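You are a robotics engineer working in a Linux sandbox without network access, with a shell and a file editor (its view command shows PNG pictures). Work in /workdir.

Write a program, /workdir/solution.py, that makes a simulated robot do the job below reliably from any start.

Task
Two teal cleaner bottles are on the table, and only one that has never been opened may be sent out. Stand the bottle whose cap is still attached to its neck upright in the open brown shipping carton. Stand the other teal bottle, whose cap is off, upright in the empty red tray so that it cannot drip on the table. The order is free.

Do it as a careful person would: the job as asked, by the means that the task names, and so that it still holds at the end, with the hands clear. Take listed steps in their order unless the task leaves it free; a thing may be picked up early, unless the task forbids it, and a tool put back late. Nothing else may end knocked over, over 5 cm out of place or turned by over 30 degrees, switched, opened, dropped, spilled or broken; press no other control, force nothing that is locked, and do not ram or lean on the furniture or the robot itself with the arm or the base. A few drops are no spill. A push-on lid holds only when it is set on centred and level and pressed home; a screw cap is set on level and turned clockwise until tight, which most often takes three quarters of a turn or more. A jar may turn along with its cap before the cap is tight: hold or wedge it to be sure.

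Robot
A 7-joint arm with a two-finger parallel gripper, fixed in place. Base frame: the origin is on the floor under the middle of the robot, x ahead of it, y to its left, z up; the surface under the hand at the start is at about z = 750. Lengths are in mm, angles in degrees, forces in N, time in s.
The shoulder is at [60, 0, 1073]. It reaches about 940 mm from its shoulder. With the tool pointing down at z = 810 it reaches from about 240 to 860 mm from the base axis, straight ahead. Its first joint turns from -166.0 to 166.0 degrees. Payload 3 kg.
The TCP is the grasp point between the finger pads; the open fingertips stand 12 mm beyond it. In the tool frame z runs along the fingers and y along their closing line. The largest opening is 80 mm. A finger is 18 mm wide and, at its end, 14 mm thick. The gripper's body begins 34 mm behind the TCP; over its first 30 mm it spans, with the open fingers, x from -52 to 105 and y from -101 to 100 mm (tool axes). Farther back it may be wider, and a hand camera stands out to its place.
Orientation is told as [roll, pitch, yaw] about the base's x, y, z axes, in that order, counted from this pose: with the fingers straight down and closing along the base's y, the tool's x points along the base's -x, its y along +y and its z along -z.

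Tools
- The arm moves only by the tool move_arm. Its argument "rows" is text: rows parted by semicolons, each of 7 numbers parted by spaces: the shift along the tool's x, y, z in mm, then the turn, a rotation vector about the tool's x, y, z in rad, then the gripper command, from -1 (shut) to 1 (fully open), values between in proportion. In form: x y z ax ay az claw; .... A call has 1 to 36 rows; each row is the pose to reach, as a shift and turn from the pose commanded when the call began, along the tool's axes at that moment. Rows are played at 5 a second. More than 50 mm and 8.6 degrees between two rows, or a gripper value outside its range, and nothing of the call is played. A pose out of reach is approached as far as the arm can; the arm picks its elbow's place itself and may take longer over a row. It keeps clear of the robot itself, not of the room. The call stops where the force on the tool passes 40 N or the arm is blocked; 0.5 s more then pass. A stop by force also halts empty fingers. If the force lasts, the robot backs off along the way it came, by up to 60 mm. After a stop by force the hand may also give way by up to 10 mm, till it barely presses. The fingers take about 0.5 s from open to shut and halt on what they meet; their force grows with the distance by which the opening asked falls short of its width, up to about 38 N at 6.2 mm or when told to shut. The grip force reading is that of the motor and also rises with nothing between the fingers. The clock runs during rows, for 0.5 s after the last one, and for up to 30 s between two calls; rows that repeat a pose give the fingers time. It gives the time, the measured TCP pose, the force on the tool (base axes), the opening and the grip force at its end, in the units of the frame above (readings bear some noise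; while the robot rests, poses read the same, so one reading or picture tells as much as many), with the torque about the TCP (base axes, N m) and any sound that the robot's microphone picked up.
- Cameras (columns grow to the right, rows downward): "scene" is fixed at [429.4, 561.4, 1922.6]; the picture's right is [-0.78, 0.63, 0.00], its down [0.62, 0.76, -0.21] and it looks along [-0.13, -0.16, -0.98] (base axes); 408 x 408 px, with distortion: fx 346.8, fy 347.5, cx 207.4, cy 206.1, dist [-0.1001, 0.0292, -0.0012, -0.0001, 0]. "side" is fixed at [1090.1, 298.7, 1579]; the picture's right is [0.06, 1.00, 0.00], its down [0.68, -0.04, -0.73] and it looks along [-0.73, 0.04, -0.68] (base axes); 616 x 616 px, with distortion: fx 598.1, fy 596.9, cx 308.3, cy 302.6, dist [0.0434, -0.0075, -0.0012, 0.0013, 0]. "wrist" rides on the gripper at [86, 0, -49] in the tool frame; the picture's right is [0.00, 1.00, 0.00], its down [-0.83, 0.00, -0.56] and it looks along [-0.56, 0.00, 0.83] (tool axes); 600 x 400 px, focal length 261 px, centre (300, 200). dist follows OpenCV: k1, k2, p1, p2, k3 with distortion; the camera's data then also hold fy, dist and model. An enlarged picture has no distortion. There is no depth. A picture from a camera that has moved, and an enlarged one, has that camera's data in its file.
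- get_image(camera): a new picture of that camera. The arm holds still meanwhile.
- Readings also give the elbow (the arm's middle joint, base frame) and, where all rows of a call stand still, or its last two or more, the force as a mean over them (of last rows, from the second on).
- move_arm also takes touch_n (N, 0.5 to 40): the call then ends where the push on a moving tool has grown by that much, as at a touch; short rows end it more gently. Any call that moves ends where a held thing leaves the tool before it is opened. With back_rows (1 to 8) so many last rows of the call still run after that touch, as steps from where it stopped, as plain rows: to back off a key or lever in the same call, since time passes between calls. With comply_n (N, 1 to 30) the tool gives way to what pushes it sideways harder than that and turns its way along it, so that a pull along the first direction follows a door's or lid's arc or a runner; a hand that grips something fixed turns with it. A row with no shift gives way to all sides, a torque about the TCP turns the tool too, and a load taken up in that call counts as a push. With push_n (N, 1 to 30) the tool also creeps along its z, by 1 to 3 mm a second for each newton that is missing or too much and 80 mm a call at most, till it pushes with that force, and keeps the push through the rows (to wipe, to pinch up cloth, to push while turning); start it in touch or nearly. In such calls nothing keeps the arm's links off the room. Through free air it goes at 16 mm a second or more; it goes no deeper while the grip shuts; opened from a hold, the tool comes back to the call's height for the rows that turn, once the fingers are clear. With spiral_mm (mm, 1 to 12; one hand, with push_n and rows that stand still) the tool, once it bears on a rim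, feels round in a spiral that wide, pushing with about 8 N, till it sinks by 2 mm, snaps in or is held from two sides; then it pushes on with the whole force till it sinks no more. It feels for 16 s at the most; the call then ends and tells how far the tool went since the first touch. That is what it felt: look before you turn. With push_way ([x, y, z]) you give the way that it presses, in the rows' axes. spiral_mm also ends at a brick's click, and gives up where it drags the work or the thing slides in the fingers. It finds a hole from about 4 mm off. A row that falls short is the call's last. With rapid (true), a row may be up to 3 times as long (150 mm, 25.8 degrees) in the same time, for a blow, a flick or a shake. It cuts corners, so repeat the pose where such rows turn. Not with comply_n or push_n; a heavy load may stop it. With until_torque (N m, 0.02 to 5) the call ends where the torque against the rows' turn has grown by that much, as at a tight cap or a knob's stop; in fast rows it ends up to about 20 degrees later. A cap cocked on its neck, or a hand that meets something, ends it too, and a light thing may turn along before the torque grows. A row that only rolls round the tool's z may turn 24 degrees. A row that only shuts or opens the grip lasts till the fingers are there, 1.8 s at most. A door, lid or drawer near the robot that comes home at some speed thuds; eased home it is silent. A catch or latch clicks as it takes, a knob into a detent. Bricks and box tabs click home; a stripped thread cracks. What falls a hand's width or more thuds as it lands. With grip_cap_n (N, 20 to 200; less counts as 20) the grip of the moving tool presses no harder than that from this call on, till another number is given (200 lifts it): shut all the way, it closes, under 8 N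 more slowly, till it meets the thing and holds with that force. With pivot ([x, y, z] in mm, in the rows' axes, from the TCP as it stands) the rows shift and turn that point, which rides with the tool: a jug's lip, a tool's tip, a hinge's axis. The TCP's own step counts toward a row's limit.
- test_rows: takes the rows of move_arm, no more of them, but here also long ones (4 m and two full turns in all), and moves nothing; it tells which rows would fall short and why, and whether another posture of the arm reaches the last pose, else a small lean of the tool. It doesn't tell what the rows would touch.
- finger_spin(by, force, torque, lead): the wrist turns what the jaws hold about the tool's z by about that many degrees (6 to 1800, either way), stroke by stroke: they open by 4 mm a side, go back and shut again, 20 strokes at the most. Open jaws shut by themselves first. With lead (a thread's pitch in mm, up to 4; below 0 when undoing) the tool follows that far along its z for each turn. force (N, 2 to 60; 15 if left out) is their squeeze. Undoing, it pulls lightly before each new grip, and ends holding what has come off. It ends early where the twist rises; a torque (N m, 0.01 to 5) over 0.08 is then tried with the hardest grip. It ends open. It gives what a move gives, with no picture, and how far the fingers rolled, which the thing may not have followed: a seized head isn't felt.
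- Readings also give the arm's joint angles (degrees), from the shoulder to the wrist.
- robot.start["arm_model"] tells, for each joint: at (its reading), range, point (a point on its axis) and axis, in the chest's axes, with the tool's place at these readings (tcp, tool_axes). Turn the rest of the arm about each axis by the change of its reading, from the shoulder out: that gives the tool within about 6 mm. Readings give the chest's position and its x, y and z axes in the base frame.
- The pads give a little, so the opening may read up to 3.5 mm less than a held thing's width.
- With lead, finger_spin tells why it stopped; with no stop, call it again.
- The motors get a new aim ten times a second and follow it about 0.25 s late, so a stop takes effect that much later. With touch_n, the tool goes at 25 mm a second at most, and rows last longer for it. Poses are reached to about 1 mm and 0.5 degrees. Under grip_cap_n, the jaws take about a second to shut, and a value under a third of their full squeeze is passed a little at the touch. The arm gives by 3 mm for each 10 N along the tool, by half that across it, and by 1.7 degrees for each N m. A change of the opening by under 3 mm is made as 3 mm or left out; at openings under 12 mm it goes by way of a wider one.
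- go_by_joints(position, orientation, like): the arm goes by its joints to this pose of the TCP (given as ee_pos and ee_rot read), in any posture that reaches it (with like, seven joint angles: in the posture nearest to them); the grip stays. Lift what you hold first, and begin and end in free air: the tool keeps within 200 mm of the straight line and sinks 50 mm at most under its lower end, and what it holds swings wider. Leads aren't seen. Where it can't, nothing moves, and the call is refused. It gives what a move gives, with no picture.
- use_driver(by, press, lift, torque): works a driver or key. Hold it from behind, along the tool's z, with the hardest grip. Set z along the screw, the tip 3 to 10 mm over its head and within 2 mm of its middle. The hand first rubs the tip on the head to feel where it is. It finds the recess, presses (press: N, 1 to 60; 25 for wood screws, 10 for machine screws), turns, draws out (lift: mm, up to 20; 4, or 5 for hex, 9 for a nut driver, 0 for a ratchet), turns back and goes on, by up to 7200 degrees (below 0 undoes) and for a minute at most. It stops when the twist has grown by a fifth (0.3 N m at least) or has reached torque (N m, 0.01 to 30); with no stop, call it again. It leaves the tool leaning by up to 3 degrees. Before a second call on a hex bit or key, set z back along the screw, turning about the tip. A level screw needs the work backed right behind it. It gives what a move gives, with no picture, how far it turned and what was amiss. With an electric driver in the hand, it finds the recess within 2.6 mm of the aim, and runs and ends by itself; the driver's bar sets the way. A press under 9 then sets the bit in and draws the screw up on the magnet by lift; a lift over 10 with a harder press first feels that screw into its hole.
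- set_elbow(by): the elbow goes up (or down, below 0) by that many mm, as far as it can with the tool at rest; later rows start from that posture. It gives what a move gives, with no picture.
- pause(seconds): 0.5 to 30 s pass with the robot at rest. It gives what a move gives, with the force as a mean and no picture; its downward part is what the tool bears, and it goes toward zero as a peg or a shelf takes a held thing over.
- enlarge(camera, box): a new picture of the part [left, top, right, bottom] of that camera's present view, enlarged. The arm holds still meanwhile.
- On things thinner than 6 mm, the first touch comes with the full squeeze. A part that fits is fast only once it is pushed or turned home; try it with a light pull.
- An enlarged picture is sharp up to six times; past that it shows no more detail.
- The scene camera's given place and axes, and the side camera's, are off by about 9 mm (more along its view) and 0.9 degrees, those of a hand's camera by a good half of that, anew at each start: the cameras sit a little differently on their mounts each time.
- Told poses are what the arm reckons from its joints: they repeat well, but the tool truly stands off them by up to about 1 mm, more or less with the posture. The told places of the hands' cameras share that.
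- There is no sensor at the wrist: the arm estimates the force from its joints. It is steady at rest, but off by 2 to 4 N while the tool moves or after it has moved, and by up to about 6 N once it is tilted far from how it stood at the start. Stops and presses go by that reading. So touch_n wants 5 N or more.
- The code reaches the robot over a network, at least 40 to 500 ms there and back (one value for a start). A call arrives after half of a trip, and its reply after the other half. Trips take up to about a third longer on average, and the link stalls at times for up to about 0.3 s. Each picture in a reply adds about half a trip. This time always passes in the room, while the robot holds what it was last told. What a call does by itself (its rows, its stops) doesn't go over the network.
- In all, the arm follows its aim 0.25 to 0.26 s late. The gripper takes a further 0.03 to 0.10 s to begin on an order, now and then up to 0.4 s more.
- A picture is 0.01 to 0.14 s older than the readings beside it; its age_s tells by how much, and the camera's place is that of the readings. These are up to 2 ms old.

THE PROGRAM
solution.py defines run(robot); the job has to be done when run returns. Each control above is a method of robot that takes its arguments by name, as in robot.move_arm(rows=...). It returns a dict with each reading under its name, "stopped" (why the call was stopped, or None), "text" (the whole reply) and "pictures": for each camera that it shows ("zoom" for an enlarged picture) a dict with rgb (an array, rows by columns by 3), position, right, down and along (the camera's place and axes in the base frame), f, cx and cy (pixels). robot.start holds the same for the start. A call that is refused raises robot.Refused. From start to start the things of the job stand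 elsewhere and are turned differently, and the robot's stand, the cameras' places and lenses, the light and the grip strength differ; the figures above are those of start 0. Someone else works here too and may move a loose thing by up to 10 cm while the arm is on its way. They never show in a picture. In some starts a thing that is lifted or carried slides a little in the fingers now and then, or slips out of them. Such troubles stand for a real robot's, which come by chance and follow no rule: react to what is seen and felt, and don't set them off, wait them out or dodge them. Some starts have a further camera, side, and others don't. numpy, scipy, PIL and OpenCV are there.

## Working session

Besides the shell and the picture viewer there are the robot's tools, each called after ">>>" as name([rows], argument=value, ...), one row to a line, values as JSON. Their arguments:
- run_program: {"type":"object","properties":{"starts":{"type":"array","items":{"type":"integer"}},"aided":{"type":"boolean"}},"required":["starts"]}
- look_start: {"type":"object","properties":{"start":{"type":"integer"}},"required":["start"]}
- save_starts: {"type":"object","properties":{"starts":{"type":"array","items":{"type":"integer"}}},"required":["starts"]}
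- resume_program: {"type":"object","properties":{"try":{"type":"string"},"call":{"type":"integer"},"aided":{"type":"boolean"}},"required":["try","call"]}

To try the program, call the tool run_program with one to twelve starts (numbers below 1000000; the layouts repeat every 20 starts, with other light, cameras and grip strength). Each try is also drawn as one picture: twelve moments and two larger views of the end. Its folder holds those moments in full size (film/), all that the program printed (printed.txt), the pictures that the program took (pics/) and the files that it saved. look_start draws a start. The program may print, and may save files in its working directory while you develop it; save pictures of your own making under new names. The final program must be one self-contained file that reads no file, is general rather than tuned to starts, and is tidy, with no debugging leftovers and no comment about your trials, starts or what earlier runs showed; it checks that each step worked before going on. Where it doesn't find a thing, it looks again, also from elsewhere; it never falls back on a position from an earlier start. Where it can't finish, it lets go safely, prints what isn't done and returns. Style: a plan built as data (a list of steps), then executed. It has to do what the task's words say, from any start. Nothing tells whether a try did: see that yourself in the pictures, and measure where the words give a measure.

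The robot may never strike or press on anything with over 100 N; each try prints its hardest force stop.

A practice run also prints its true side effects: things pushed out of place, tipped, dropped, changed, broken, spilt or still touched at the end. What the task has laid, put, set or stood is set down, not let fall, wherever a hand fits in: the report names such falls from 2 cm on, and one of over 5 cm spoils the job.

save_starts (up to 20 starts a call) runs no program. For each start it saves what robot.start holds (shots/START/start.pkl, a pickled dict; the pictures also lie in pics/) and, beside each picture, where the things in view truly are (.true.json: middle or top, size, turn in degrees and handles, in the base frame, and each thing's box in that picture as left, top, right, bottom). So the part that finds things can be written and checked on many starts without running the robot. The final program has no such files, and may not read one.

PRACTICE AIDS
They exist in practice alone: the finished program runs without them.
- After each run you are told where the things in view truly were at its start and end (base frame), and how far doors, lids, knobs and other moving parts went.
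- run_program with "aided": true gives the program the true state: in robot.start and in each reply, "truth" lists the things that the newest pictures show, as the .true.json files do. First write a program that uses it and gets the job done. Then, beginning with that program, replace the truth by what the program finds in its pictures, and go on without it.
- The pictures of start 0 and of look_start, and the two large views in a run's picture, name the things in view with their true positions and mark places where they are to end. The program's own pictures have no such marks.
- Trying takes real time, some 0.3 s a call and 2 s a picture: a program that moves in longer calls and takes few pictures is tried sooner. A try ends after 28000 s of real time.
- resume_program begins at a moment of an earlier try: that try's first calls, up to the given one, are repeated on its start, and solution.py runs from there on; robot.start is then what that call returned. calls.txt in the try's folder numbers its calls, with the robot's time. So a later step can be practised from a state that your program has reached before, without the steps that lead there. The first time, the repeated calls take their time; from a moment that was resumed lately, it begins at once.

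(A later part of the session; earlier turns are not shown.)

```bash
cd /workdir/dev; sed -n 1,420p part2.py
```

```text
# ---------------------------------------------------------------- the arm

GRIP = 235.0        # height on a bottle at which the pads hold it
CARRY = 74.0        # least height of a carried bottle's foot over the table
TWIST = -15.0       # the usual twist: the hand camera looks back from the far side
HAND_BOXES = np.array([[(-11, 38, -34), (11, 70, 12)], [(-11, -70, -34), (11, -38, 12)],
                       [(-52, -101, -64), (105, 101, -34)], [(-60, -105, -210), (110, 105, -64)]])


def hand_at(aim):
    """The hand's pose for an aim: x, y, z, twist from the outward bearing, and forward tilt."""
    axes = turn(UP, bearing(aim) + aim[3]) @ turn(Y, -aim[4]) @ np.diag([1.0, -1.0, -1.0])
    return Pose(np.array(aim[:3], float), axes)


def shifted(aim, shift):
    return np.r_[aim[:3] + shift, aim[3:]]


def backed_off(aim, distance):
    return shifted(aim, -distance * hand_at(aim).axes[:, 2])


def stretch(aim):
    """The distance from the shoulder to the wrist."""
    hand = hand_at(aim)
    along = hand.axes[:, 2]
    arm = hand.origin - 207 * along - SHOULDER
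    return np.linalg.norm(arm - 88 * unit(arm - (arm @ along) * along))


def hand_clearance(aim, points):
    """The least distance from the open hand to these points and to the table."""
    hand = hand_at(aim)
    middle, half = HAND_BOXES.mean(1), np.ptp(HAND_BOXES, axis=1) / 2
    lowest = (to_base(hand, middle)[:, 2] - half @ np.abs(hand.axes[2])).min()
    outside = (np.abs(to_local(hand, points)[:, None] - middle) - half).max(2)
    return min(lowest - TABLE, outside.min(initial=999))


def drawn_in(aim):
    """The aim, moved towards the shoulder if it would overstretch the arm."""
    return np.r_[polar(radius(aim) - 1.3 * max(stretch(aim) - 690, 0), bearing(aim), aim[2]), aim[3:]]


def raising(bottle, pose, aim, last_twist):
    """Aims that roll a held bottle upright over the lowest point of its foot, then lift it over that point."""
    hinge, across = unit(np.cross(pose.axes[:, 2], UP)), hand_at(aim).axes[:, 1]
    edge = min(bottle.rings[0], key=lambda point: point @ pose.axes[2])
    pivot = to_base(pose, edge)
    spin = last_twist - aim[3] + wrapped(bearing(pivot) - bearing(aim))
    aims = []
    for share in np.linspace(0, 1, 9):
        axes = turn(UP, share ** 2 * spin) @ turn(hinge, share * lean(pose)) @ pose.axes
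        point = pivot + axes @ (to_local(pose, aim[:3]) - edge)
        twist = aim[3] + share ** 2 * spin + wrapped(bearing(aim) - bearing(point))
        aims.append(np.r_[point, twist, aim[4] + share * lean(pose) * (hinge @ across)])
    return aims + [shifted(aims[-1], 10 * UP), shifted(aims[-1], 10 * UP + axes @ edge)]


class Arm:
    """The arm, its jaws and its camera."""

    def __init__(self, robot):
        self.robot, self.reply = robot, robot.start
        self.opening = 80.0
        self.mount = np.zeros(4)

    @property
    def pose(self):
        turned = Rotation.from_euler("xyz", self.reply["ee_rot"], degrees=True).as_matrix()
        return Pose(np.array(self.reply["ee_pos"], float), turned @ np.diag([-1.0, 1.0, -1.0]))

    @property
    def aim(self):
        origin, axes = self.pose
        heading = azimuth(axes[:, 1]) + 90
        tilt = np.degrees(np.arctan2(axes[:, 2] @ turn(UP, heading)[:, 0], -axes[2, 2]))
        return np.r_[origin, (heading - bearing(origin) + 315) % 360 - 315, tilt]

    @property
    def holding(self):
        return self.opening == 0 and self.reply["width"] > 28

    def poses_through(self, aims, pace, turn_pace):
        """Poses from here through these aims, at most pace mm and turn_pace degrees apart."""
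        path = np.array([self.aim, *aims], float)
        moves = np.diff(path, axis=0)
        turns = np.hypot(np.diff([bearing(aim) + aim[3] for aim in path]), moves[:, 4])
        effort = np.maximum(np.linalg.norm(moves[:, :3], axis=1) / pace, turns / turn_pace)
        effort = np.r_[0, np.cumsum(effort + 1e-6)]
        marks = np.linspace(0, effort[-1], int(np.ceil(effort[-1])) + 1)[1:]
        return [hand_at([np.interp(mark, effort, column) for column in path.T]) for mark in marks]

    def rows_to(self, poses):
        """Rows of shift and turn from here to these poses; the turns run on past half a circle."""
        hand = self.pose
        rows = [np.r_[to_local(hand, origin), Rotation.from_matrix(hand.axes.T @ axes).as_rotvec()]
                for origin, axes in poses]
        for before, row in zip(rows, rows[1:]):
            if np.linalg.norm(row[3:] - before[3:]) > np.pi:
                row[3:] -= 2 * np.pi * unit(row[3:])
        return rows

    def as_text(self, rows):
        return ";".join(" ".join(f"{value:.4f}" for value in (*row, self.opening / 40 - 1)) for row in rows)

    def can_follow(self, aims):
        rows = self.rows_to(self.poses_through(aims, 200, 22))
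        reply = self.robot.test_rows(rows=self.as_text(rows[:36]))
        note("  test", len(rows), reply["text"][:110])  #DEV
        return "would fall short" not in reply["text"]

    def play(self, rows, **options):
        """Play rows of shift and turn with the jaws as they are set; returns why it stopped."""
        self.reply = self.robot.move_arm(rows=self.as_text(rows), **options)
        l = self.reply; note("  ", l["time_s"], np.round(self.aim, 1).tolist(), "F", l["wrist_force"], "w", l["width"], len(rows), str(l["stopped"] or "")[:70], [x for x in l["text"].split("\n") if x.startswith("heard") or "short" in x] or "")  #DEV
        return self.reply["stopped"]

    def set_jaws(self, opening, rows):
        self.opening = opening
        self.play(np.zeros((rows, 6)))

    def move(self, *aims, pace=40, within=6, **options):
        """Go through these aims at pace mm a row. With touch_n, returns whether it touched."""
        poses, loaded = self.poses_through(aims, pace, 6), self.holding
        poses.append(poses[-1])
        for first in range(0, len(poses), 36):
            part = poses[first:first + 36]
            stopped = self.play(self.rows_to(part), **options)
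            if loaded and not self.holding:
                raise Setback("the bottle slipped out of the fingers")
            if stopped and "touch_n" in options:
                return True
            if stopped:
                raise Setback(f"the arm stopped: {stopped}")
            if np.linalg.norm(self.pose.origin - part[-1].origin) > (within if part[-1] is poses[-1] else 40):
                raise Setback("the arm fell short of its aim")
        return False

    def view(self):
        return View(self.robot.get_image(camera="wrist")["pictures"]["wrist"], True, self.mount)

    def rise(self):
        """Bring the hand straight up, clear of the things on the table."""
        aim = self.aim
        tilt = np.clip(aim[4], -10, 30)
        if aim[2] < 1040:
            self.move(drawn_in(np.r_[aim[:2], 1050, aim[3], (aim[4] + tilt) / 2]), within=np.inf)
        if aim[2] < 1100:
            self.move(drawn_in(np.r_[polar(max(radius(aim), 420), bearing(aim), 1130), aim[3], tilt]), within=60)

    def look_from(self, aim):
        self.rise()
        self.move(aim, within=40)
        return self.view()

    def look_at(self, point):
        r = radius(point)
        tilt = 22 + 0.1 * np.clip(r - 680, 0, 200)
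        return self.look_from(np.r_[polar(np.clip(r - 40, 380, 640), bearing(point), 1200), TWIST, tilt])


# ---------------------------------------------------------------- the way to carry a bottle

class Terrain:
    """Heights of the known things, and what a fall would risk at each place."""

    FOOT = np.vstack([OPEN.rings[1, ::2, :2], OPEN.rings[1, ::9, :2] / 2])

    def __init__(self, points, bare, on_table):
        heights = np.zeros(GRID.shape[:2], np.float32)
        cells = np.clip(cell_of(points).astype(int), 0, np.array(heights.shape[::-1]) - 1)
        np.maximum.at(heights, (cells[:, 1], cells[:, 0]), points[:, 2] - TABLE)
        self.heights = cv2.dilate(heights, cv2.getStructuringElement(cv2.MORPH_ELLIPSE, (7, 7)))
        # The table surely spans the places where things stand, and runs on behind them.
        behind = on_table[:, :2] + 200 * unit(on_table[:, :2].mean(0) - SHOULDER[:2])
        outline = cv2.convexHull(cell_of(np.vstack([on_table[:, :2], behind])).astype(np.int32))
        table = cv2.fillConvexPoly(np.zeros(heights.shape, np.uint8), outline, 1) * IN_REACH
        inland = CELL * cv2.distanceTransform(table, cv2.DIST_L2, 3)
        self.risk = 4 + 5 * (1 - bare) + 3 * ramp(inland, 90, 20) + 100 * ramp(inland, 20, 0)

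    def highest_under(self, spots, yaw):
        """The highest thing under a bottle at these spots that keeps this yaw to the bearing."""
        heading = unit(spots - SHOULDER[:2]).view(complex) * np.exp(1j * np.radians(yaw))
        foot = spots.view(complex) + heading * (self.FOOT @ [1, 1j])
        cells = cell_of(np.stack([foot.real, foot.imag], -1))
        return read(self.heights, cells.reshape(len(spots), -1, 2)).reshape(foot.shape).max(-1)

    def route(self, start, goal, yaw):
        """Places for the bottle's foot from start to goal, low and over bare table where it can be.

        yaw is the bottle's yaw counted from the bearing.
        """
        start, goal = start[:2], goal[:2]
        choices = lattice(np.radians(np.arange(0, 360, 10)), np.arange(-160, 161, 40), np.arange(-160, 161, 40))
        gate = goal + min(200, 0.8 * apart(start, goal)) * np.c_[np.cos(choices[:, 0]), np.sin(choices[:, 0])]
        corners = np.stack(np.broadcast_arrays(start, (start + gate) / 2 + choices[:, 1:], gate, goal), 1)
        share = (np.arange(15)[:, None] + 0.5) / 15
        legs = np.diff(corners, axis=1)[:, :, None]
        spots = (corners[:, :-1, None] + share * legs).reshape(len(corners), -1, 2)
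        under = self.highest_under(spots, yaw)
        risk = read(self.risk, cell_of(spots)) + 3 * (under > 20) + 0.04 * under + 30 * (under > 220)
        best = corners[(risk * np.repeat(np.linalg.norm(legs, axis=3)[..., 0], 15, 1)).sum(1).argmin()]
        spots = np.vstack([start, along_lines([best], 6)[0], goal])
        gone = np.r_[0, np.cumsum(apart(spots[1:], spots[:-1]))]
        needed = np.maximum(self.highest_under(spots[None], yaw)[0] + 29, CARRY)
        heights = (needed - 1.5 * np.abs(gone[:, None] - gone)).max(1)
        return np.c_[spots, TABLE + heights]


# ---------------------------------------------------------------- the steps

def other_than(bottle):
    return OPEN if bottle is CAPPED else CAPPED


class Job:
    """What is known about the table, and the steps that a plan is made of."""

    def __init__(self, robot):
        self.robot, self.arm = robot, Arm(robot)
        self.known = {}
        self.bare = np.ones(GRID.shape[:2], np.float32)
        self.middle = self.arm.pose.origin
        self.swept = []         # the views of the last search
        self.held = None        # the bottle's pose in the hand's frame
        self.trail = []         # aims that led here from where the bottle was picked up

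    def obstacles(self, bottle):
        return np.vstack([to_base(pose, thing.walls) for thing, pose in self.known.items() if thing is not bottle])

    def terrain(self, bottle):
        points = self.obstacles(None)
        return Terrain(self.obstacles(bottle), self.bare, points[points[:, 2] < TABLE + 15])

    def route(self, bottle, pose, container):
        """Places for the foot of the bottle from this pose to the middle of the container."""
        yaw = azimuth(pose.axes[:, 0]) - bearing(pose.origin)
        return self.terrain(bottle).route(pose.origin, self.known[container].origin, yaw)

    def sweep(self, point, wide):
        """Views from several places around this point."""
        stations = [(520, 25, 34), (520, 0, 34), (520, -25, 34)]
        if wide:
            stations = [(470, -55, 38), (600, -18, 42), (600, 18, 42), (470, 55, 38), (400, 0, 20)]
        return [self.arm.look_from(np.r_[polar(r, bearing(point) + aside, 1250), TWIST, tilt])
                for r, aside, tilt in stations]

    def find(self, thing):
        """Look closely at the thing where it was last seen, and search wider until it is found."""
        for attempt in range(4):
            lead = self.known.pop(thing, None)
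            if lead:
                views = [self.arm.look_at(to_base(lead, 120 * UP))]
                pose = self.spot(thing, views, lead)
                if pose and apart(pose.origin, lead.origin) < 50:
                    return views
                if pose:
                    continue
            self.swept = self.sweep(lead.origin if lead else self.middle, wide=attempt % 2)
            lead = thing.search(self.swept)
            if lead:
                self.known[thing] = lead
            elif thing in DELIVERIES and self.spot_fallen(thing, self.swept):
                raise Fallen(f"the {thing.name} has fallen over")
        raise DeadEnd(f"the {thing.name} was not found")

    def spot_fallen(self, bottle, views, lead=None):
        """The bottle's pose in these views if it lies or leans, at the lead or anywhere; it is noted as known."""
        other = other_than(bottle)
        for view in views if other in self.known else ():
            view.hide(to_base(self.known[other], other.walls))
        pose = bottle.confirm_fallen(views, [lead] if lead else bottle.fallen_leads(views))
        if pose:
            self.known[bottle] = pose
        return pose

    def spot(self, thing, views, lead):
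        """The thing's pose in these views, at the lead or around it; it is noted as known."""
        pose = thing.confirm(views, lead)
        if not pose:
            other = thing.search(views)
            pose = other and apart(other.origin, lead.origin) < 250 and thing.confirm(views, other)
        if pose:
            self.known[thing] = pose
        return pose

    def survey(self):
        """Look over the table, measure the hand camera's mount and note where the things are."""
        fixed = [View(picture, False) for name, picture in self.robot.start["pictures"].items() if name != "wrist"]
        if fixed:
            teal = blur(from_above(fixed, "teal", TABLE + 150), 4) * IN_REACH
            if teal.max() > 0.2:
                self.middle = GRID[teal > 0.5 * teal.max()].mean(0)
        for wide in (False, True):
            views = self.sweep(self.middle, wide)
            mount, contrast = measure_mount(views, self.arm.pose)
            note("mount", mount, contrast)  #DEV
            if contrast > 0.4:
                break
        else:
            raise Setback("the finger pads were not seen")
        self.arm.mount = mount
        for view in views:
            view.remount(mount)
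        self.bare = blur(ramp(from_above(views, "bare", TABLE) + from_above(views, "teal", TABLE), 0, 0.7), 6)
        for thing in (CAPPED, OPEN, CARTON, TRAY):
            lead = thing.search(views)
            if lead:
                self.known[thing] = lead

    def locate(self, bottle, container):
        """Look at the container, then at the bottle and its neighbour."""
        self.find(container)
        views = self.find(bottle)
        other = other_than(bottle)
        if other in self.known and apart(self.known[other].origin, self.known[bottle].origin) < 250:
            self.spot(other, views, self.known[other])

    def choose_grip(self, bottle, container):
        """The least tilt that reaches the whole way, and a twist that keeps the hand off the rest."""
        pose, points = self.known[bottle], self.obstacles(bottle)
        way = self.route(bottle, pose, container)
        tilt = next((tilt for tilt in range(0, 45, 5)
                     if max(stretch(np.r_[foot + GRIP * UP, TWIST, tilt]) for foot in way[::4]) < 680), 45)
        aims = [np.r_[pose.origin + GRIP * UP, TWIST + more, tilt] for more in (0, 15, -20, -40, -60, -80)]
        return max(aims, key=lambda aim: min(hand_clearance(aim, points), 8))

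    def grasp(self, bottle, container):
        """Centre the hand over the bottle by sight, go down and take it by its neck."""
        aim = self.choose_grip(bottle, container)
        for _ in range(4):
            self.arm.move(backed_off(aim, 65))
            pose = self.spot(bottle, [self.arm.view()], self.known[bottle])
            if not pose or apart(pose.origin, aim) > 30:
                raise Setback(f"the {bottle.name} is no longer where it was")
            off, aim[:2] = apart(pose.origin, aim), pose.origin[:2]
            if off < 6:
                break
        self.arm.move(backed_off(aim, 50), aim, pace=15, within=4)
        self.close_on(bottle, pose)

    def close_on(self, bottle, pose):
        self.arm.set_jaws(0, 4)
        if abs(self.arm.reply["width"] - bottle.neck_width) > 3.5:
            raise Setback(f"the fingers did not close on the neck of the {bottle.name}")
        self.note_held(pose)
        self.trail = [self.arm.aim]

    def note_held(self, pose):
        hand = self.arm.pose
        self.held = Pose(to_local(hand, pose.origin), hand.axes.T @ pose.axes)

    def held_pose(self):
        hand = self.arm.pose
        return Pose(to_base(hand, self.held.origin), hand.axes @ self.held.axes)

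    def aim_for(self, foot, twist, tilt):
        """The aim that brings the held bottle's foot to this place."""
        aim = np.r_[foot, twist, tilt]
        for _ in range(3):
            aim[:3] = foot - hand_at(aim).axes @ self.held.origin
        return aim

    def carry_towards(self, bottle, container, stop_short):
        """Carry the bottle along a fresh route until it is this far from the container's middle."""
        way, goal = self.route(bottle, self.held_pose(), container), self.known[container].origin
        twist, tilt = self.arm.aim[3:]
        way = way[:np.flatnonzero(apart(way, goal) >= stop_short).max(initial=0) + 1]
        aims = [self.aim_for(foot, twist, tilt) for foot in way]
        self.trail += aims
        self.arm.move(*aims, pace=20, within=10)

    def glance(self, bottle, container):
        """With the bottle in hand, see how it hangs and whether the container is still in its place."""
        view, lead, held = self.arm.view(), self.known[container], self.held_pose()
        starts = [Pose(held.origin - slide * UP, held.axes) for slide in (0, 11, 22)]
        pose, value = bottle.best_fit([view], starts, FREELY / 2, about=GRIP * UP)
        note("held", np.round(pose.origin - held.origin, 1), round(lean(pose), 1), round(value, 2))  #DEV
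        if value > 0.5 and lean(pose) > 9:
            raise Setback(f"the {bottle.name} hangs askew")
        if value > 0.85 and held.origin[2] - pose.origin[2] > 13 and apart(held.origin, lead.origin) > 15:
            raise Setback(f"the {bottle.name} has slid in the fingers")
        view.hide(to_base(pose, bottle.walls))
        fit = container.fit([view], lead)
        in_place = fit.on_edges > container.least_on_edges and apart(fit.pose.origin, lead.origin) < 15
        if fit.in_view > 0.25 and not in_place and not self.spot(container, [view], lead):
            raise Setback(f"the {container.name} is no longer where it was")

    def lift(self, bottle, container):
        """Lift the bottle gently and straight up, and see that it has come along."""
        self.trail.append(shifted(self.trail[0], CARRY * UP))
        self.arm.move(self.trail[-1], pace=8)
        self.glance(bottle, container)

    def carry(self, bottle, container):
        """Carry the bottle up to the container and then over its middle, with a look at each place."""
        def way_left():
            return apart(self.held_pose().origin, self.known[container].origin)

        if way_left() > 280:
            self.carry_towards(bottle, container, 215)
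            self.glance(bottle, container)
        for _ in range(3):
            self.carry_towards(bottle, container, 0)
            self.glance(bottle, container)
            if way_left() < 15:
                return
        raise Setback(f"the {bottle.name} does not come over the {container.name}")

    def lower(self, bottle, floor):
        """Lower the held bottle until it is felt to stand on this floor; it may have slid down in the fingers."""
        def height():
            return self.held_pose().origin[2] - floor

        if height() > 40:
            self.arm.move(shifted(self.arm.aim, (35 - height()) * UP), pace=15, within=10)
```

```bash
cd /workdir/dev; sed -n 420,650p part2.py
```

```text
            self.arm.move(shifted(self.arm.aim, (35 - height()) * UP), pace=15, within=10)
        before = np.inf
        for push in (8, 10, 12, 14):
            touched = self.arm.move(shifted(self.arm.aim, -(height() + 12) * UP), pace=3, within=20, touch_n=push)
            if touched and (height() < 4 or before - 3 < height() < 32):
                return
            before = height()
        raise Setback(f"the {bottle.name} does not come to stand")

    def set_down(self, bottle, container):
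        self.lower(bottle, TABLE + 3)

    def let_go(self, bottle, container=None):
        """Open in two stages and draw back, once the bottle is seen to be free of both fingers."""
        arm = self.arm
        held = self.held_pose()
        pose = self.known[bottle] = standing(*held.origin[:2], azimuth(held.axes[:, 0]))
        for _ in range(4):
            arm.set_jaws(bottle.neck_width + 6, 4)
            arm.set_jaws(80, 2)
            views, across = [arm.view()], arm.pose.axes[:, 1]
            starts = [Pose(pose.origin + aside * across, pose.axes) for aside in (0, -20, 20)]
            fit, value = bottle.best_fit(views, starts, ON_TABLE)
            note("let go", np.round(to_local(arm.pose, to_base(fit, GRIP * UP)), 1), round(value, 2))  #DEV
            if value < 0.6 or abs(to_local(arm.pose, to_base(fit, GRIP * UP))[1]) < 14:
                break
            self.rock_free(bottle)
        self.held = None
        arm.move(backed_off(arm.aim, 70), pace=15, within=30)

    def rock_free(self, bottle):
        """A cap clings to a pad: hold the bottle down and rock the hand with the jaws close around it."""
        arm, aim = self.arm, self.arm.aim
        arm.set_jaws(bottle.neck_width + 10, 3)
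        swing = 0.12 * np.sin(np.linspace(0, 2 * np.pi, 17))
        arm.play(np.outer(np.r_[np.zeros(5), swing], [0, 0, 0, 1, 0, 0]), push_n=15, push_way=list(-arm.pose.axes[2]))
        arm.move(shifted(arm.aim, 6 * UP), within=15)
        arm.move(np.r_[aim[:2], arm.aim[2], aim[3:]], within=15)

    def confirm(self, bottle, container):
        """See that the bottle stands upright inside the container."""
        [view] = self.find(bottle)
        pose = self.known[bottle]
        free = bottle.refine([view], pose, FREELY)[0]
        view.hide(to_base(pose, bottle.walls))
        if not self.spot(container, [view], self.known.get(container, pose)):
            self.find(container)
        room = container.room(self.known[container], to_base(pose, bottle.rings[0]))
        note("confirm lean %.1f room %.1f" % (lean(free), room), np.round(free.origin))  #DEV
        if lean(free) > 8 or room < -8:
            raise Setback(f"the {bottle.name} does not stand in the {container.name}")

    def find_raising(self, bottle, pose, least_merit, twist_range=(-280, 15)):
        """Aims from a grip on a fallen bottle's neck to its hanging upright, or None if the hand has no room."""
        neck, others = to_base(pose, (GRIP - 3) * UP) + 2 * UP, self.obstacles(bottle)
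        points = np.vstack([others, to_base(pose, bottle.rings[:10].reshape(-1, 3))])
        first_twist = twist_range[0] + (azimuth(pose.axes[:, 2]) - bearing(neck) - twist_range[0]) % 180

        def merit(way):
            down = [backed_off(way[0], distance) for distance in (200, 150, 100, 50, 0)]
            room = min([hand_clearance(aim, points) for aim in down]
                       + [hand_clearance(aim, others) for aim in [*way[2::2], backed_off(way[-1], 70)]])
            too_far = max(map(stretch, down[1:] + way[2::2])) - 700
            awkward = abs(way[0][4]) / 20 + max(abs(way[-1][4]) - 75, 0) / 8 + abs(way[-1][3] - way[0][3]) / 60
            return min(room, 0) - max(too_far, 0) / 2 - awkward

        ways = [max((raising(bottle, pose, np.r_[neck, twist, tilt], last) for tilt in range(-40, 41, 5)), key=merit)
                for twist, last in lattice(np.arange(first_twist, twist_range[1], 180), [-35, -90, -145, -215])]
        for way in sorted(ways, key=merit, reverse=True):
            note("fallen grip", np.round(way[0]), round(merit(way), 1), round(stretch(way[0])), np.round(way[-1]))  #DEV
            if merit(way) < least_merit:
                break
            if self.arm.can_follow([drawn_in(backed_off(way[0], 180)), *way]):
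                return way
        return None

    def choose_raising(self, bottle, pose, **limits):
        way = self.find_raising(bottle, pose, -8, **limits)
        if not way:
            raise Blocked(f"the neck of the fallen {bottle.name} cannot be reached")
        return way

    def choose_pull(self, bottle, pose):
        """A shift over bare table that brings a lying bottle's neck into the open."""
        terrain, body = self.terrain(bottle), to_base(pose, bottle.walls)

        def risk(shift):
            passed = body + np.linspace(0.4, 1, 4)[:, None, None] * shift
            hits = read(terrain.heights, cell_of(passed)) > np.maximum(passed[..., 2] - TABLE, 10)
            return read(terrain.risk, cell_of(passed)).mean() + 200 * hits.mean() + np.linalg.norm(shift) / 60

        backwards = azimuth(-pose.axes[:, 2])
        shifts = [length * turn(UP, backwards + aside)[:, 0] for length, aside in lattice([60, 100, 140], range(-90, 91, 30))]
        for shift in sorted(shifts, key=risk)[:12]:
            note("pull?", np.round(shift), round(risk(shift), 1))  #DEV
            if all(self.find_raising(bottle, Pose(pose.origin + share * shift, pose.axes), -5) for share in (1, 0.7)):
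                return shift
        raise DeadEnd(f"there is no room to draw the fallen {bottle.name} clear")

    def pull_clear(self, bottle, container):
        """Press the shut fingers lightly on a lying bottle and draw it to where its neck can be taken."""
        arm, pose = self.arm, self.known[bottle]
        shift = self.choose_pull(bottle, pose)
        points = np.vstack([self.obstacles(bottle), to_base(pose, bottle.walls)])

        def merit(aim):
            way = (shifted(aim, 100 * UP), aim, shifted(aim, shift))
            too_far = max(map(stretch, way)) - 700
            return min(4, *(hand_clearance(step, points) for step in way)) - max(too_far, 0) - aim[4] / 20

        tops = [np.r_[ring.mean(0)[:2], ring[:, 2].max() + 12] for ring in to_base(pose, bottle.rings[[3, 2, 4]])]
        aim = max((np.r_[top, *choice] for top in tops for choice in lattice(range(-15, -200, -20), [0, 20])), key=merit)
        note("press", np.round(aim), round(merit(aim), 1))  #DEV
        if merit(aim) < -6:
            raise DeadEnd(f"the fallen {bottle.name} cannot be reached")
        arm.rise()
        arm.move(drawn_in(np.r_[aim[:2], 1100, aim[3:]]), within=40)
        arm.set_jaws(0, 3)
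        arm.move(shifted(aim, 100 * UP), shifted(aim, 25 * UP), pace=25)
        if not arm.move(shifted(aim, -15 * UP), pace=3, touch_n=6):
            raise Setback(f"the fallen {bottle.name} is no longer where it was")
        arm.move(shifted(arm.aim, shift), pace=4, within=50, push_n=7, push_way=list(-arm.pose.axes[2]))
        self.known[bottle] = Pose(pose.origin + shift, pose.axes)
        arm.move(shifted(arm.aim, 100 * UP), within=20)
        arm.set_jaws(80, 2)

    def grasp_fallen(self, bottle, container):
        """Come down on the neck of a fallen bottle, looking on the way, and take it."""
        arm, pose, views = self.arm, self.known[bottle], list(self.swept)
        way = self.choose_raising(bottle, pose)
        arm.move(drawn_in(np.r_[way[0][:2], 1100, way[0][3], 0]), within=40)
        for distance in (180, 70):
            arm.move(drawn_in(backed_off(way[0], distance)), within=30)
            views.append(arm.view())
            pose = self.spot_fallen(bottle, views, pose)
            if not pose:
                raise Setback(f"the fallen {bottle.name} is no longer where it was")
            way = self.choose_raising(bottle, pose, twist_range=way[0][3] + np.array([-20, 20]))
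        # The jaws open only just over the neck, so that they part it from what stands beside it.
        for opening, distance in ((15, bottle.neck_width / 2 + 11), (bottle.neck_width + 16, 0)):
            arm.set_jaws(opening, 3)
            arm.move(backed_off(way[0], distance), pace=3, touch_n=13)
        if np.linalg.norm(arm.pose.origin - way[0][:3]) > 12:
            raise Blocked(f"something is in the way at the neck of the fallen {bottle.name}")
        self.close_on(bottle, pose)
        self.trail = way

    def stand_up(self, bottle, container):
        """Raise the held bottle along the chosen way and set it down."""
        self.arm.move(*self.trail[1:], pace=12, within=12)
        self.lower(bottle, TABLE)

    def make_safe(self, bottle):
        """After a setback: take a held bottle back, set it down and clear the hand."""
        arm = self.arm
        if self.held and arm.holding:
            here = np.argmin([np.linalg.norm(aim[:3] - arm.pose.origin) for aim in self.trail])
            for action in (lambda: arm.move(*self.trail[max(here, 1):0:-1], pace=20, within=30),
                           lambda: self.lower(bottle, TABLE)):
                try:
                    action()
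                except Setback:
                    continue
        if self.held and arm.holding:
            self.let_go(bottle)
        elif arm.opening < 80:
            if self.held:
                self.known[bottle] = self.held_pose()
            self.held = None
            arm.set_jaws(min(arm.reply["width"] + 16, 80), 6)
            arm.move(backed_off(arm.aim, 60), pace=15, within=60)
            arm.set_jaws(80, 2)


# ---------------------------------------------------------------- the plan

DELIVERIES = {CAPPED: CARTON, OPEN: TRAY}
DELIVERY = (Job.locate, Job.grasp, Job.lift, Job.carry, Job.set_down, Job.let_go, Job.confirm)
REMEDIES = {Fallen: (Job.grasp_fallen, Job.stand_up, Job.let_go), Blocked: (Job.pull_clear,)}
MOST_SETBACKS = 14

Step = namedtuple("Step", "action things")


def steps(bottle, actions):
    return [Step(action, (bottle, DELIVERIES[bottle])) for action in actions]


def build_plan():
    return [Step(Job.survey, ()), *steps(CAPPED, DELIVERY), *steps(OPEN, DELIVERY), *steps(CAPPED, [Job.confirm])]


def run(robot):
    job, plan = Job(robot), build_plan()
    setbacks, undone = [], []
    while plan:
        step = plan.pop(0)
        note("==", step.action.__name__, [t.name for t in step.things])  #DEV
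        try:
            step.action(job, *step.things)
        except (Setback, robot.Refused) as trouble:
            print(f"{step.action.__name__}: {trouble}")
            note("!!", trouble)  #DEV
            if not step.things:
                undone = list(DELIVERIES)
                break
            bottle = step.things[0]
            try:
                job.make_safe(bottle)
            except (Setback, robot.Refused) as further:
                print(f"make_safe: {further}")
            while plan and plan[0].things == step.things:
                plan.pop(0)
            setbacks += [bottle] * (4 if isinstance(trouble, DeadEnd) else 1)
            if setbacks.count(bottle) >= MOST_SETBACKS:
                undone.append(bottle)
                plan = [later for later in plan if later.things != step.things]
            elif isinstance(trouble, DeadEnd):
                plan = plan + steps(bottle, DELIVERY)
            else:
                plan = steps(bottle, REMEDIES.get(type(trouble), ()) + DELIVERY) + plan
    for bottle in undone:
        print(f"Not done: the {bottle.name} does not stand in the {DELIVERIES[bottle].name}.")
    if not undone:
        print("Both bottles stand where they belong.")
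```

```bash
cd /workdir; ls runs | tail -20; cat runs/070_start11/printed.txt | head -60; cat runs/070_start11/log.txt | cut -c1-220 | head -120
```

```text
061_start54
061_start55
061_start56
061_start57
061_start58
061_start59
061_start60
061_start61
061_start62
061_start63
061_start64
062_start9
063_start35
064_start21
065_start12
066_start12
067_start11
068_start11
069_start11
070_start11
locate: the open bottle has fallen over
grasp_fallen: the neck of the fallen open bottle cannot be reached
locate: the open bottle has fallen over
locate: the arm fell short of its aim
locate: the arm fell short of its aim
locate: the arm fell short of its aim
locate: the arm fell short of its aim
locate: the arm fell short of its aim
locate: the arm fell short of its aim
locate: the arm fell short of its aim
locate: the arm fell short of its aim
locate: the arm fell short of its aim
locate: the arm fell short of its aim
locate: the arm fell short of its aim
confirm: the arm fell short of its aim
locate: the arm fell short of its aim
locate: the arm fell short of its aim
locate: the arm fell short of its aim
locate: the arm fell short of its aim
locate: the arm fell short of its aim
locate: the arm fell short of its aim
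locate: the arm fell short of its aim
locate: the arm fell short of its aim
locate: the arm fell short of its aim
locate: the arm fell short of its aim
locate: the arm fell short of its aim
locate: the arm fell short of its aim
locate: the arm fell short of its aim
Not done: the open bottle does not stand in the red tray.
Not done: the capped bottle does not stand in the brown carton.
== survey []
   137.3 [356.5, 481.2, 1050.4, -15.3, 0.0] F [-0.9, -0.6, 0.4] w 80.1 2  
   138.8 [355.9, 481.5, 1130.0, -15.3, 0.2] F [-0.1, 0.0, 1.1] w 80.1 3  
   141.5 [118.8, 515.9, 1247.7, -15.1, 34.2] F [-1.0, 0.7, 0.8] w 80.1 9  
   144.6 [333.0, 442.8, 1250.9, -15.0, 34.0] F [-2.6, 0.5, 0.8] w 80.1 7  
   147.6 [494.2, 286.3, 1248.6, -14.9, 34.0] F [-2.5, -0.1, 1.6] w 80.1 7  
mount [-0.25  -0.25   6.875  0.3  ] 0.87210274
capped bottle [273.2 544.4 750. ] 33 0.0 match 1.52 cap 1.09
capped bottle [240.8 531.6 750. ] -167 0.0 match 0.41 cap 9.00
capped bottle [294.4 524.4 750. ] 60 0.0 match 0.30 cap 9.00
open bottle [271.6 544.4 750. ] 27 0.0 match 1.01 cap 1.09
open bottle [271.6 544.4 750. ] 27 0.0 match 1.01 cap 1.09
open bottle [271.6 544.4 750. ] 27 0.0 match 1.01 cap 1.09
open bottle [271.6 544.4 750. ] 27 0.0 match 1.01 cap 1.09
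open bottle [271.6 544.4 750. ] 27 0.0 match 1.01 cap 1.09
== locate ['capped bottle', 'brown carton']
   155.2 [603.3, 146.0, 1200.3, -14.9, 21.8] F [-2.1, 1.3, 0.5] w 80.1 6  
brown carton [637. 160. 153.] [1.   0.57 0.97]
   159.6 [258.6, 508.0, 1200.1, -15.1, 22.2] F [-1.0, -0.7, 1.2] w 80.1 14  
capped bottle [273.2 545.6 750. ] 28 0.0 match 1.20 cap 0.49
== grasp ['capped bottle', 'brown carton']
   162.5 [273.5, 545.4, 1050.0, -15.0, -0.1] F [-0.8, 0.8, 1.4] w 80.1 5  
capped bottle [273.2 546.4 750. ] 30 0.0 match 1.23 cap 1.28
   165.4 [272.9, 546.3, 984.6, -15.1, -0.1] F [-0.5, -0.3, 2.0] w 80.1 6  
   167.5 [272.8, 546.3, 984.9, -15.1, -0.1] F [-0.7, -0.2, 1.9] w 38.9 4  
== lift ['capped bottle', 'brown carton']
   170.7 [272.6, 546.2, 1058.8, -15.1, -0.1] F [-0.5, 0.4, -3.3] w 38.9 11  
held [ 1.2 -0.3  1. ] 0.8 0.86
brown carton [637. 160. 153.] [0. 0. 0.]
== carry ['capped bottle', 'brown carton']
   176.2 [474.1, 301.1, 1068.5, -14.8, 0.1] F [-1.3, 0.5, -1.2] w 38.9 18  
held [1.2 0.  0.4] 0.3 0.8
brown carton [639. 159. 153.] [0.31 0.69 0.97]
   181.1 [635.4, 160.4, 1058.6, -14.9, 0.3] F [-1.2, 0.2, -1.3] w 38.6 15  
held [1.3 0.4 1.8] 0.4 0.88
brown carton [638. 160. 154.] [0.56 0.48 0.94]
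== set_down ['capped bottle', 'brown carton']
   183.7 [635.6, 160.0, 1022.8, -14.8, 0.2] F [0.0, -0.4, -0.5] w 38.6 4  
   187.6 [636.3, 160.2, 988.1, -14.8, 0.2] F [-1.1, -0.4, -1.5] w 38.6 17 stopped in row 15: the force on the tool changed by as much as was ask 
== let_go ['capped bottle', 'brown carton']
   189.3 [635.1, 160.7, 988.1, -14.9, -0.2] F [-0.3, -0.3, 0.4] w 43.7 4  
   190.8 [635.1, 160.7, 988.1, -14.9, -0.2] F [-0.3, -0.4, 0.4] w 79.8 2  
let go [4.4 0.4 3.1] 0.64
   193.6 [635.1, 161.0, 1057.7, -14.9, -0.2] F [-0.1, -0.9, 0.4] w 79.8 6  
== confirm ['capped bottle', 'brown carton']
   195.1 [634.6, 160.4, 1130.1, -14.9, -0.2] F [-0.8, -0.6, 0.0] w 79.8 3  
   197.1 [599.4, 149.6, 1199.7, -15.1, 22.3] F [-0.4, 0.7, 0.8] w 79.8 5  
capped bottle [637.1 160.  750. ] -26 0.0 match 1.31 cap 0.78
brown carton [638. 160. 153.] [1.   0.55 0.96]
confirm lean 0.0 room 55.9 [637. 160. 752.]
== locate ['open bottle', 'red tray']
   202.5 [121.8, 626.9, 1201.8, -15.1, 22.1] F [-1.4, -0.4, 0.5] w 79.8 18  
red tray [124. 666.  46.] [1.   0.64 0.97]
   205.1 [120.6, 515.9, 1249.8, -14.7, 34.1] F [-1.6, -0.7, -0.2] w 79.8 5  
   208.0 [332.0, 442.6, 1249.9, -14.9, 34.0] F [-2.5, -0.3, 1.2] w 79.8 7  
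   211.1 [493.9, 285.2, 1250.1, -15.0, 33.8] F [-2.5, 1.4, 0.7] w 79.8 7  
open bottle [646.8 146.  750. ] 120 0.0 match 0.77 cap 9.00
open bottle [617.2 172.  750. ] 122 0.0 match 0.53 cap 9.00
open bottle [620.4 169.2 750. ] 120 0.0 match 0.51 cap 9.00
fallen [495. 407. 785.] 88 -27 1.1
  upright 0.33
!! the open bottle has fallen over
== grasp_fallen ['open bottle', 'red tray']
fallen grip [ 592.  359.  792. -241.  -20.] -20.5 532 [ 377.  449.  994. -218. -108.]
!! the neck of the fallen open bottle cannot be reached
== pull_clear ['open bottle', 'red tray']
pull? [-54.  27.   0.] 5.1
fallen grip [ 538.  386.  792. -246.    5.] -1.7 539 [ 324.  476.  994. -218.  -83.]
  test 17 would fall short: row 16, 17 (row 16: the arm would meet the robot's body; short by 49.0 mm and 21.0 degrees; 
fallen grip [ 538.  386.  792. -246.    5.] -2.9 539 [ 326.  475.  994. -144.  -83.]
  test 19 every row is in reach
fallen grip [ 554.  378.  792. -244.    0.] -2.5 539 [ 340.  468.  994. -218.  -88.]
  test 17 would fall short: row 16, 17 (row 16: the arm would meet the robot's body; short by 63.0 mm and 28.0 degrees; 
fallen grip [ 554.  378.  792. -244.    0.] -3.7 539 [ 342.  467.  994. -144.  -88.]
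  test 19 would fall short: row 17, 18, 19 (row 17: joint 5 at its end (1 is at the shoulder); short by 5.0 mm and 2.0 d
fallen grip [ 554.  378.  792. -244.    0.] -4.7 539 [343. 468. 994. -87. -88.]
  test 21 would fall short: row 20, 21 (row 20: joint 5, 6 at its end (1 is at the shoulder); short by 20.0 mm and 18.0 
fallen grip [ 554.  378.  792. -244.    0.] -15.3 539 [343. 470. 994. -32. -88.]
pull? [-33.  50.   0.] 5.2
fallen grip [ 559.  409.  792. -246.    0.] -2.1 562 [ 344.  499.  994. -218.  -88.]
  test 17 would fall short: row 16, 17 (row 16: the arm would meet the robot's body; short by 42.0 mm and 19.0 degrees; 
fallen grip [ 559.  409.  792. -246.    0.] -3.3 562 [ 346.  498.  994. -144.  -88.]
  test 19 would fall short: row 17, 18, 19 (row 17: joint 5 at its end (1 is at the shoulder); short by 4.0 mm and 2.0 d
fallen grip [ 559.  409.  792. -246.    0.] -4.2 562 [348. 499. 994. -87. -88.]
  test 21 would fall short: row 20, 21 (row 20: joint 5, 6 at its end (1 is at the shoulder); short by 22.0 mm and 20.0 
fallen grip [559. 409. 792. -66.  25.] -14.4 537 [344. 501. 994. -93. 113.]
pull? [-4. 60.  0.] 5.4
fallen grip [ 588.  419.  792. -245.   -5.] -6.8 584 [ 374.  509.  994. -218.  -93.]
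pull? [27. 54.  0.] 5.7
fallen grip [ 618.  413.  792. -243.   10.] -16.9 628 [ 404.  503.  994. -218.  -78.]
pull? [-89.  45.   0.] 5.7
fallen grip [ 502.  404.  792. -249.   15.] -1.3 537 [ 288.  494.  994. -218.  -73.]
  test 17 would fall short: row 16, 17 (row 16: the arm would meet the robot's body; short by 39.0 mm and 18.0 degrees; 
fallen grip [502. 404. 792. -69.   0.] -2.0 516 [288. 495. 994. -93.  88.]
  test 8 every row is in reach
fallen grip [ 529.  390.  792. -246.   10.] -1.3 542 [ 315.  480.  994. -218.  -78.]
  test 17 would fall short: row 16, 17 (row 16: the arm would meet the robot's body; short by 40.0 mm and 18.0 degrees; 
fallen grip [ 529.  390.  792. -246.   10.] -2.5 542 [ 317.  479.  994. -144.  -78.]
  test 19 every row is in reach
press [456. 427. 827. -55.   0.] 4.0
   226.0 [455.6, 427.9, 1099.6, -55.2, -0.1] F [-0.2, -0.8, 1.5] w 79.8 9  
   228.0 [455.7, 427.6, 1099.6, -55.2, 0.0] F [-0.1, -0.7, 1.4] w 0.0 3  
   231.2 [456.2, 426.6, 851.6, -55.1, -0.0] F [-1.2, 0.9, 2.3] w 0.0 11  
   234.7 [456.4, 428.0, 823.5, -55.2, 0.0] F [-0.5, 0.1, 1.8] w 0.0 15 stopped in row 13: the force on the tool changed by as much as was ask 
   241.0 [367.6, 471.6, 823.1, -55.1, 0.3] F [2.0, -1.1, 6.9] w 0.0 27  
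   242.7 [366.7, 471.5, 920.9, -55.0, 0.2] F [-0.3, 0.3, 0.0] w 0.0 4  
   244.5 [366.7, 471.6, 920.8, -55.0, 0.2] F [-0.3, 0.3, 0.0] w 79.8 2  
== locate ['open bottle', 'red tray']
   246.4 [367.4, 472.1, 1050.0, -55.0, 0.2] F [0.6, -0.4, -0.3] w 79.8 5  
   248.1 [366.9, 471.5, 1129.8, -54.9, 0.2] F [-0.8, 0.7, -0.2] w 79.8 4  
   251.7 [119.2, 626.0, 1199.9, -14.6, 21.8] F [-0.8, -1.2, 1.2] w 79.8 13  
red tray [125. 667.  46.] [1.   0.64 0.97]
   255.3 [378.2, 419.9, 1198.5, -15.2, 21.7] F [-0.9, 0.4, 1.2] w 79.8 10  
open bottle [282.4 490.1 750. ] -121 0.0 match 0.43 cap 9.00
open bottle [439.2 461.2 750. ] 103 0.0 match 0.57 cap 9.00
open bottle [454.4 442.  750. ] 135 0.0 match 0.55 cap 9.00
open bottle [430.4 438.  750. ] -140 0.0 match 0.53 cap 9.00
open bottle [614.  179.6 750. ] 120 0.0 match 0.39 cap 9.00
open bottle [603.2 196.4 750. ] 105 0.0 match 0.37 cap 9.00
   259.1 [57.6, 520.3, 1247.8, -15.1, 34.1] F [-1.1, -0.9, 0.3] w 79.8 10  
```

```bash
cd /workdir; cat runs/070_start11/log.txt | cut -c1-260 | sed -n 120,190p; tail -5 runs/070_start11/calls.txt | cut -c1-300
```

```text
   259.1 [57.6, 520.3, 1247.8, -15.1, 34.1] F [-1.1, -0.9, 0.3] w 79.8 10  
   262.1 [278.5, 472.5, 1249.7, -15.0, 33.6] F [-3.2, 0.4, 1.6] w 79.8 7  
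   265.0 [457.6, 336.1, 1250.6, -15.0, 34.0] F [-2.0, 1.5, 0.6] w 79.8 7  
open bottle [644.4 144.8 750. ] -26 0.0 match 0.83 cap 1.12
open bottle [628. 162. 750.] 134 0.0 match 0.54 cap 9.00
open bottle [668.   96.8 750. ] 129 0.0 match 0.49 cap 9.00
open bottle [604.4 181.2 750. ] 132 0.0 match 0.34 cap 9.00
fallen [412. 457. 789.] 90 -20 1.35
  upright 0.35
!! the open bottle has fallen over
== grasp_fallen ['open bottle', 'red tray']
fallen grip [ 513.  420.  791. -243.   15.] -1.2 562 [ 298.  510. 1002. -216.  -75.]
  test 17 would fall short: row 16, 17 (row 16: the arm would meet the robot's body; short by 26.0 mm and 12.0 degrees; 
fallen grip [ 513.  420.  791. -243.   15.] -2.4 562 [ 300.  509. 1002. -142.  -75.]
  test 19 every row is in reach
   278.1 [511.0, 416.0, 1108.2, -230.6, 1.8] F [-0.7, -0.7, 1.4] w 79.8 36  
   279.6 [513.4, 419.7, 1100.7, -242.6, -0.2] F [-0.5, -0.2, 1.6] w 79.8 3  
   281.5 [557.1, 403.9, 964.1, -242.8, 15.2] F [-1.2, 0.5, 1.5] w 79.8 5  
fallen [414. 456. 787.] 90 -20 1.11
  upright 0.26
fallen grip [ 516.  420.  789. -242.   15.] -1.2 563 [ 300.  509.  999. -216.  -75.]
  test 6 would fall short: row 5, 6 (row 5: the arm would meet the robot's body; short by 27.0 mm and 9.0 degrees; anot
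fallen grip [ 516.  420.  789. -242.   15.] -2.4 563 [ 302.  508.  999. -142.  -75.]
  test 9 every row is in reach
   285.5 [532.9, 414.4, 856.3, -242.5, 15.1] F [-0.7, -0.4, 3.0] w 79.8 4  
fallen [415. 458. 789.] 94 -19 1.04
  upright 0.29
fallen grip [ 516.  423.  784. -242.   15.] -1.7 567 [ 299.  511. 1010. -216.  -79.]
  test 7 would fall short: row 6, 7 (row 6: the arm would meet the robot's body; short by 38.0 mm and 13.0 degrees; no 
fallen grip [ 516.  423.  784. -242.   15.] -2.9 567 [ 301.  510. 1010. -142.  -79.]
  test 9 every row is in reach
   289.9 [533.0, 414.2, 856.6, -242.5, 15.1] F [-0.7, -0.4, 3.0] w 14.6 3  
   294.2 [523.7, 420.4, 811.0, -241.9, 14.8] F [-1.2, 0.7, 2.0] w 14.6 17  
   295.9 [523.7, 420.3, 811.1, -241.9, 14.8] F [-1.2, 0.7, 2.0] w 49.8 3  
   299.0 [515.8, 422.7, 784.4, -241.5, 14.8] F [-0.3, -0.7, 2.3] w 49.8 11  
   300.9 [516.1, 422.8, 784.6, -241.6, 14.7] F [-0.5, 0.2, 2.7] w 34.7 4  
== stand_up ['open bottle', 'red tray']
   310.9 [319.3, 493.5, 1000.9, -150.2, -75.7] F [-4.1, 1.0, -0.8] w 34.2 36  
   313.1 [300.4, 509.9, 1010.5, -141.8, -78.9] F [-2.4, -0.6, -2.5] w 34.2 6  
   316.8 [300.8, 510.1, 975.9, -142.1, -79.2] F [-3.6, 0.7, 0.1] w 34.2 15 stopped in row 14: the force on the tool changed by as much as was ask 
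== let_go ['open bottle', 'red tray']
   318.7 [300.9, 509.9, 976.1, -142.1, -78.7] F [-3.2, 0.9, 0.5] w 40.3 4  
   320.2 [300.9, 509.8, 976.1, -142.1, -78.7] F [-3.2, 1.1, 0.2] w 80.1 2  
let go [-10.1   1.2   5. ] 0.21
   323.0 [316.0, 443.2, 989.6, -141.5, -78.7] F [-3.8, 0.0, 0.1] w 80.1 6  
== locate ['open bottle', 'red tray']
   325.4 [315.9, 442.6, 1050.2, -141.8, -44.5] F [-2.6, 0.7, 0.9] w 80.1 7  
   326.6 [315.3, 443.1, 1058.5, -142.1, -40.6] F [-1.3, -0.5, 0.9] w 80.1 7  ['out of reach, approached as far as the arm can: row 1 (row 1: joint 5, 6, 7 at its end (1 is at the shoulder); short by 5.0 mm and 2.0 degrees)']
!! the arm fell short of its aim
== locate ['open bottle', 'red tray']
   327.7 [314.1, 442.7, 1059.5, -142.7, -40.0] F [-1.8, -0.1, 1.6] w 80.1 7  ['out of reach, approached as far as the arm can: row 1 (row 1: joint 5, 6, 7 at its end (1 is at the shoulder); short by 11.0 mm and 5.0 degrees)']
!! the arm fell short of its aim
== locate ['open bottle', 'red tray']
   328.8 [314.3, 442.7, 1059.4, -142.7, -40.0] F [-1.6, -0.1, 1.6] w 80.1 7  ['out of reach, approached as far as the arm can: row 1 (row 1: joint 5, 6, 7 at its end (1 is at the shoulder); short by 12.0 mm and 5.0 degrees)']
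!! the arm fell short of its aim
== locate ['open bottle', 'red tray']
   329.9 [314.1, 442.6, 1059.5, -142.6, -40.1] F [-1.6, 0.3, 1.0] w 80.1 7  ['out of reach, approached as far as the arm can: row 1 (row 1: joint 5, 6, 7 at its end (1 is at the shoulder); short by 12.0 mm and 5.0 degrees)']
!! the arm fell short of its aim
== locate ['open bottle', 'red tray']
   331.0 [314.2, 442.7, 1059.4, -142.6, -40.1] F [-1.5, 0.4, 1.0] w 80.1 7  ['out of reach, approached as far as the arm can: row 1 (row 1: joint 5, 6, 7 at its end (1 is at the shoulder); short by 12.0 mm and 5.0 degrees)']
!! the arm fell short of its aim
== locate ['open bottle', 'red tray']
   332.2 [313.5, 441.7, 1059.4, -142.6, -39.6] F [-1.8, 1.1, 1.1] w 80.1 7  ['out of reach, approached as far as the arm can: row 1 (row 1: joint 5, 6, 7 at its end (1 is at the shoulder); short by 12.0 mm and 5.0 degrees)']
!! the arm fell short of its aim
== locate ['open bottle', 'red tray']
   333.3 [313.6, 441.7, 1059.4, -142.6, -39.6] F [-1.8, 1.1, 1.1] w 80.1 6  ['out of reach, approached as far as the arm can: row 1 (row 1: joint 5, 6, 7 at its end (1 is at the shoulder); short by 14.0 mm and 6.0 degrees)']
!! the arm fell short of its aim
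== locate ['open bottle', 'red tray']
   334.4 [313.5, 441.7, 1059.4, -142.6, -39.6] F [-1.8, 1.1, 1.1] w 80.1 6  ['out of reach, approached as far as the arm can: row 1 (row 1: joint 5, 6, 7 at its end (1 is at the shoulder); short by 14.0 mm and 6.0 degrees)']
!! the arm fell short of its aim
== locate ['open bottle', 'red tray']
192 349.0 s move_arm
193 350.1 s move_arm
194 351.2 s move_arm
195 352.3 s move_arm
196 353.5 s move_arm
```

```bash
cd /workdir; ls runs/070_start11/ runs/070_start11/pics runs/070_start11/film | head -90; cat /tmp/tile.py
```

```text
runs/070_start11/:
calls.txt
film
film.png
log.txt
pics
printed.txt
solution.py

runs/070_start11/film:
00_135s.png
01_155s.png
02_165s.png
03_188s.png
04_198s.png
05_221s.png
06_235s.png
07_262s.png
08_278s.png
09_311s.png
10_328s.png
11_354s.png

runs/070_start11/pics:
098_wrist.json
098_wrist.png
102_wrist.json
102_wrist.png
105_wrist.json
105_wrist.png
107_wrist.json
107_wrist.png
110_wrist.json
110_wrist.png
112_wrist.json
112_wrist.png
114_wrist.json
114_wrist.png
119_wrist.json
119_wrist.png
122_wrist.json
122_wrist.png
124_wrist.json
124_wrist.png
130_wrist.json
130_wrist.png
134_wrist.json
134_wrist.png
137_wrist.json
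137_wrist.png
139_wrist.json
139_wrist.png
142_wrist.json
142_wrist.png
144_wrist.json
144_wrist.png
170_wrist.json
170_wrist.png
172_wrist.json
172_wrist.png
174_wrist.json
174_wrist.png
177_wrist.json
177_wrist.png
179_wrist.json
179_wrist.png
186_wrist.json
186_wrist.png
190_wrist.json
190_wrist.png
205_wrist.json
205_wrist.png
import sys,cv2,numpy as np
out=sys.argv[1]; cols=int(sys.argv[2]); w=int(sys.argv[3])
ims=[]
for f in sys.argv[4:]:
    im=cv2.imread(f)
    im=cv2.resize(im,(w,int(w*im.shape[0]/im.shape[1])),interpolation=cv2.INTER_AREA if w<im.shape[1] else cv2.INTER_CUBIC)
    cv2.putText(im,'/'.join(f.split('/')[-3:]).replace('/pics','').replace('.png','')[-30:],(5,18),0,0.55,(0,255,255),2)
    ims.append(im)
while len(ims)%cols: ims.append(np.zeros_like(ims[0]))
rows=[]
for r in range(0,len(ims),cols):
    h=max(i.shape[0] for i in ims[r:r+cols])
    rows.append(np.hstack([np.pad(i,((0,h-i.shape[0]),(0,0),(0,0))) for i in ims[r:r+cols]]))
cv2.imwrite(out,np.vstack(rows))
```

```bash
cd /workdir/runs/070_start11; python3 /tmp/tile.py /tmp/t.png 2 600 film/08_278s.png film/09_311s.png film/10_328s.png pics/205_wrist.png
```

```text
(no output)
```

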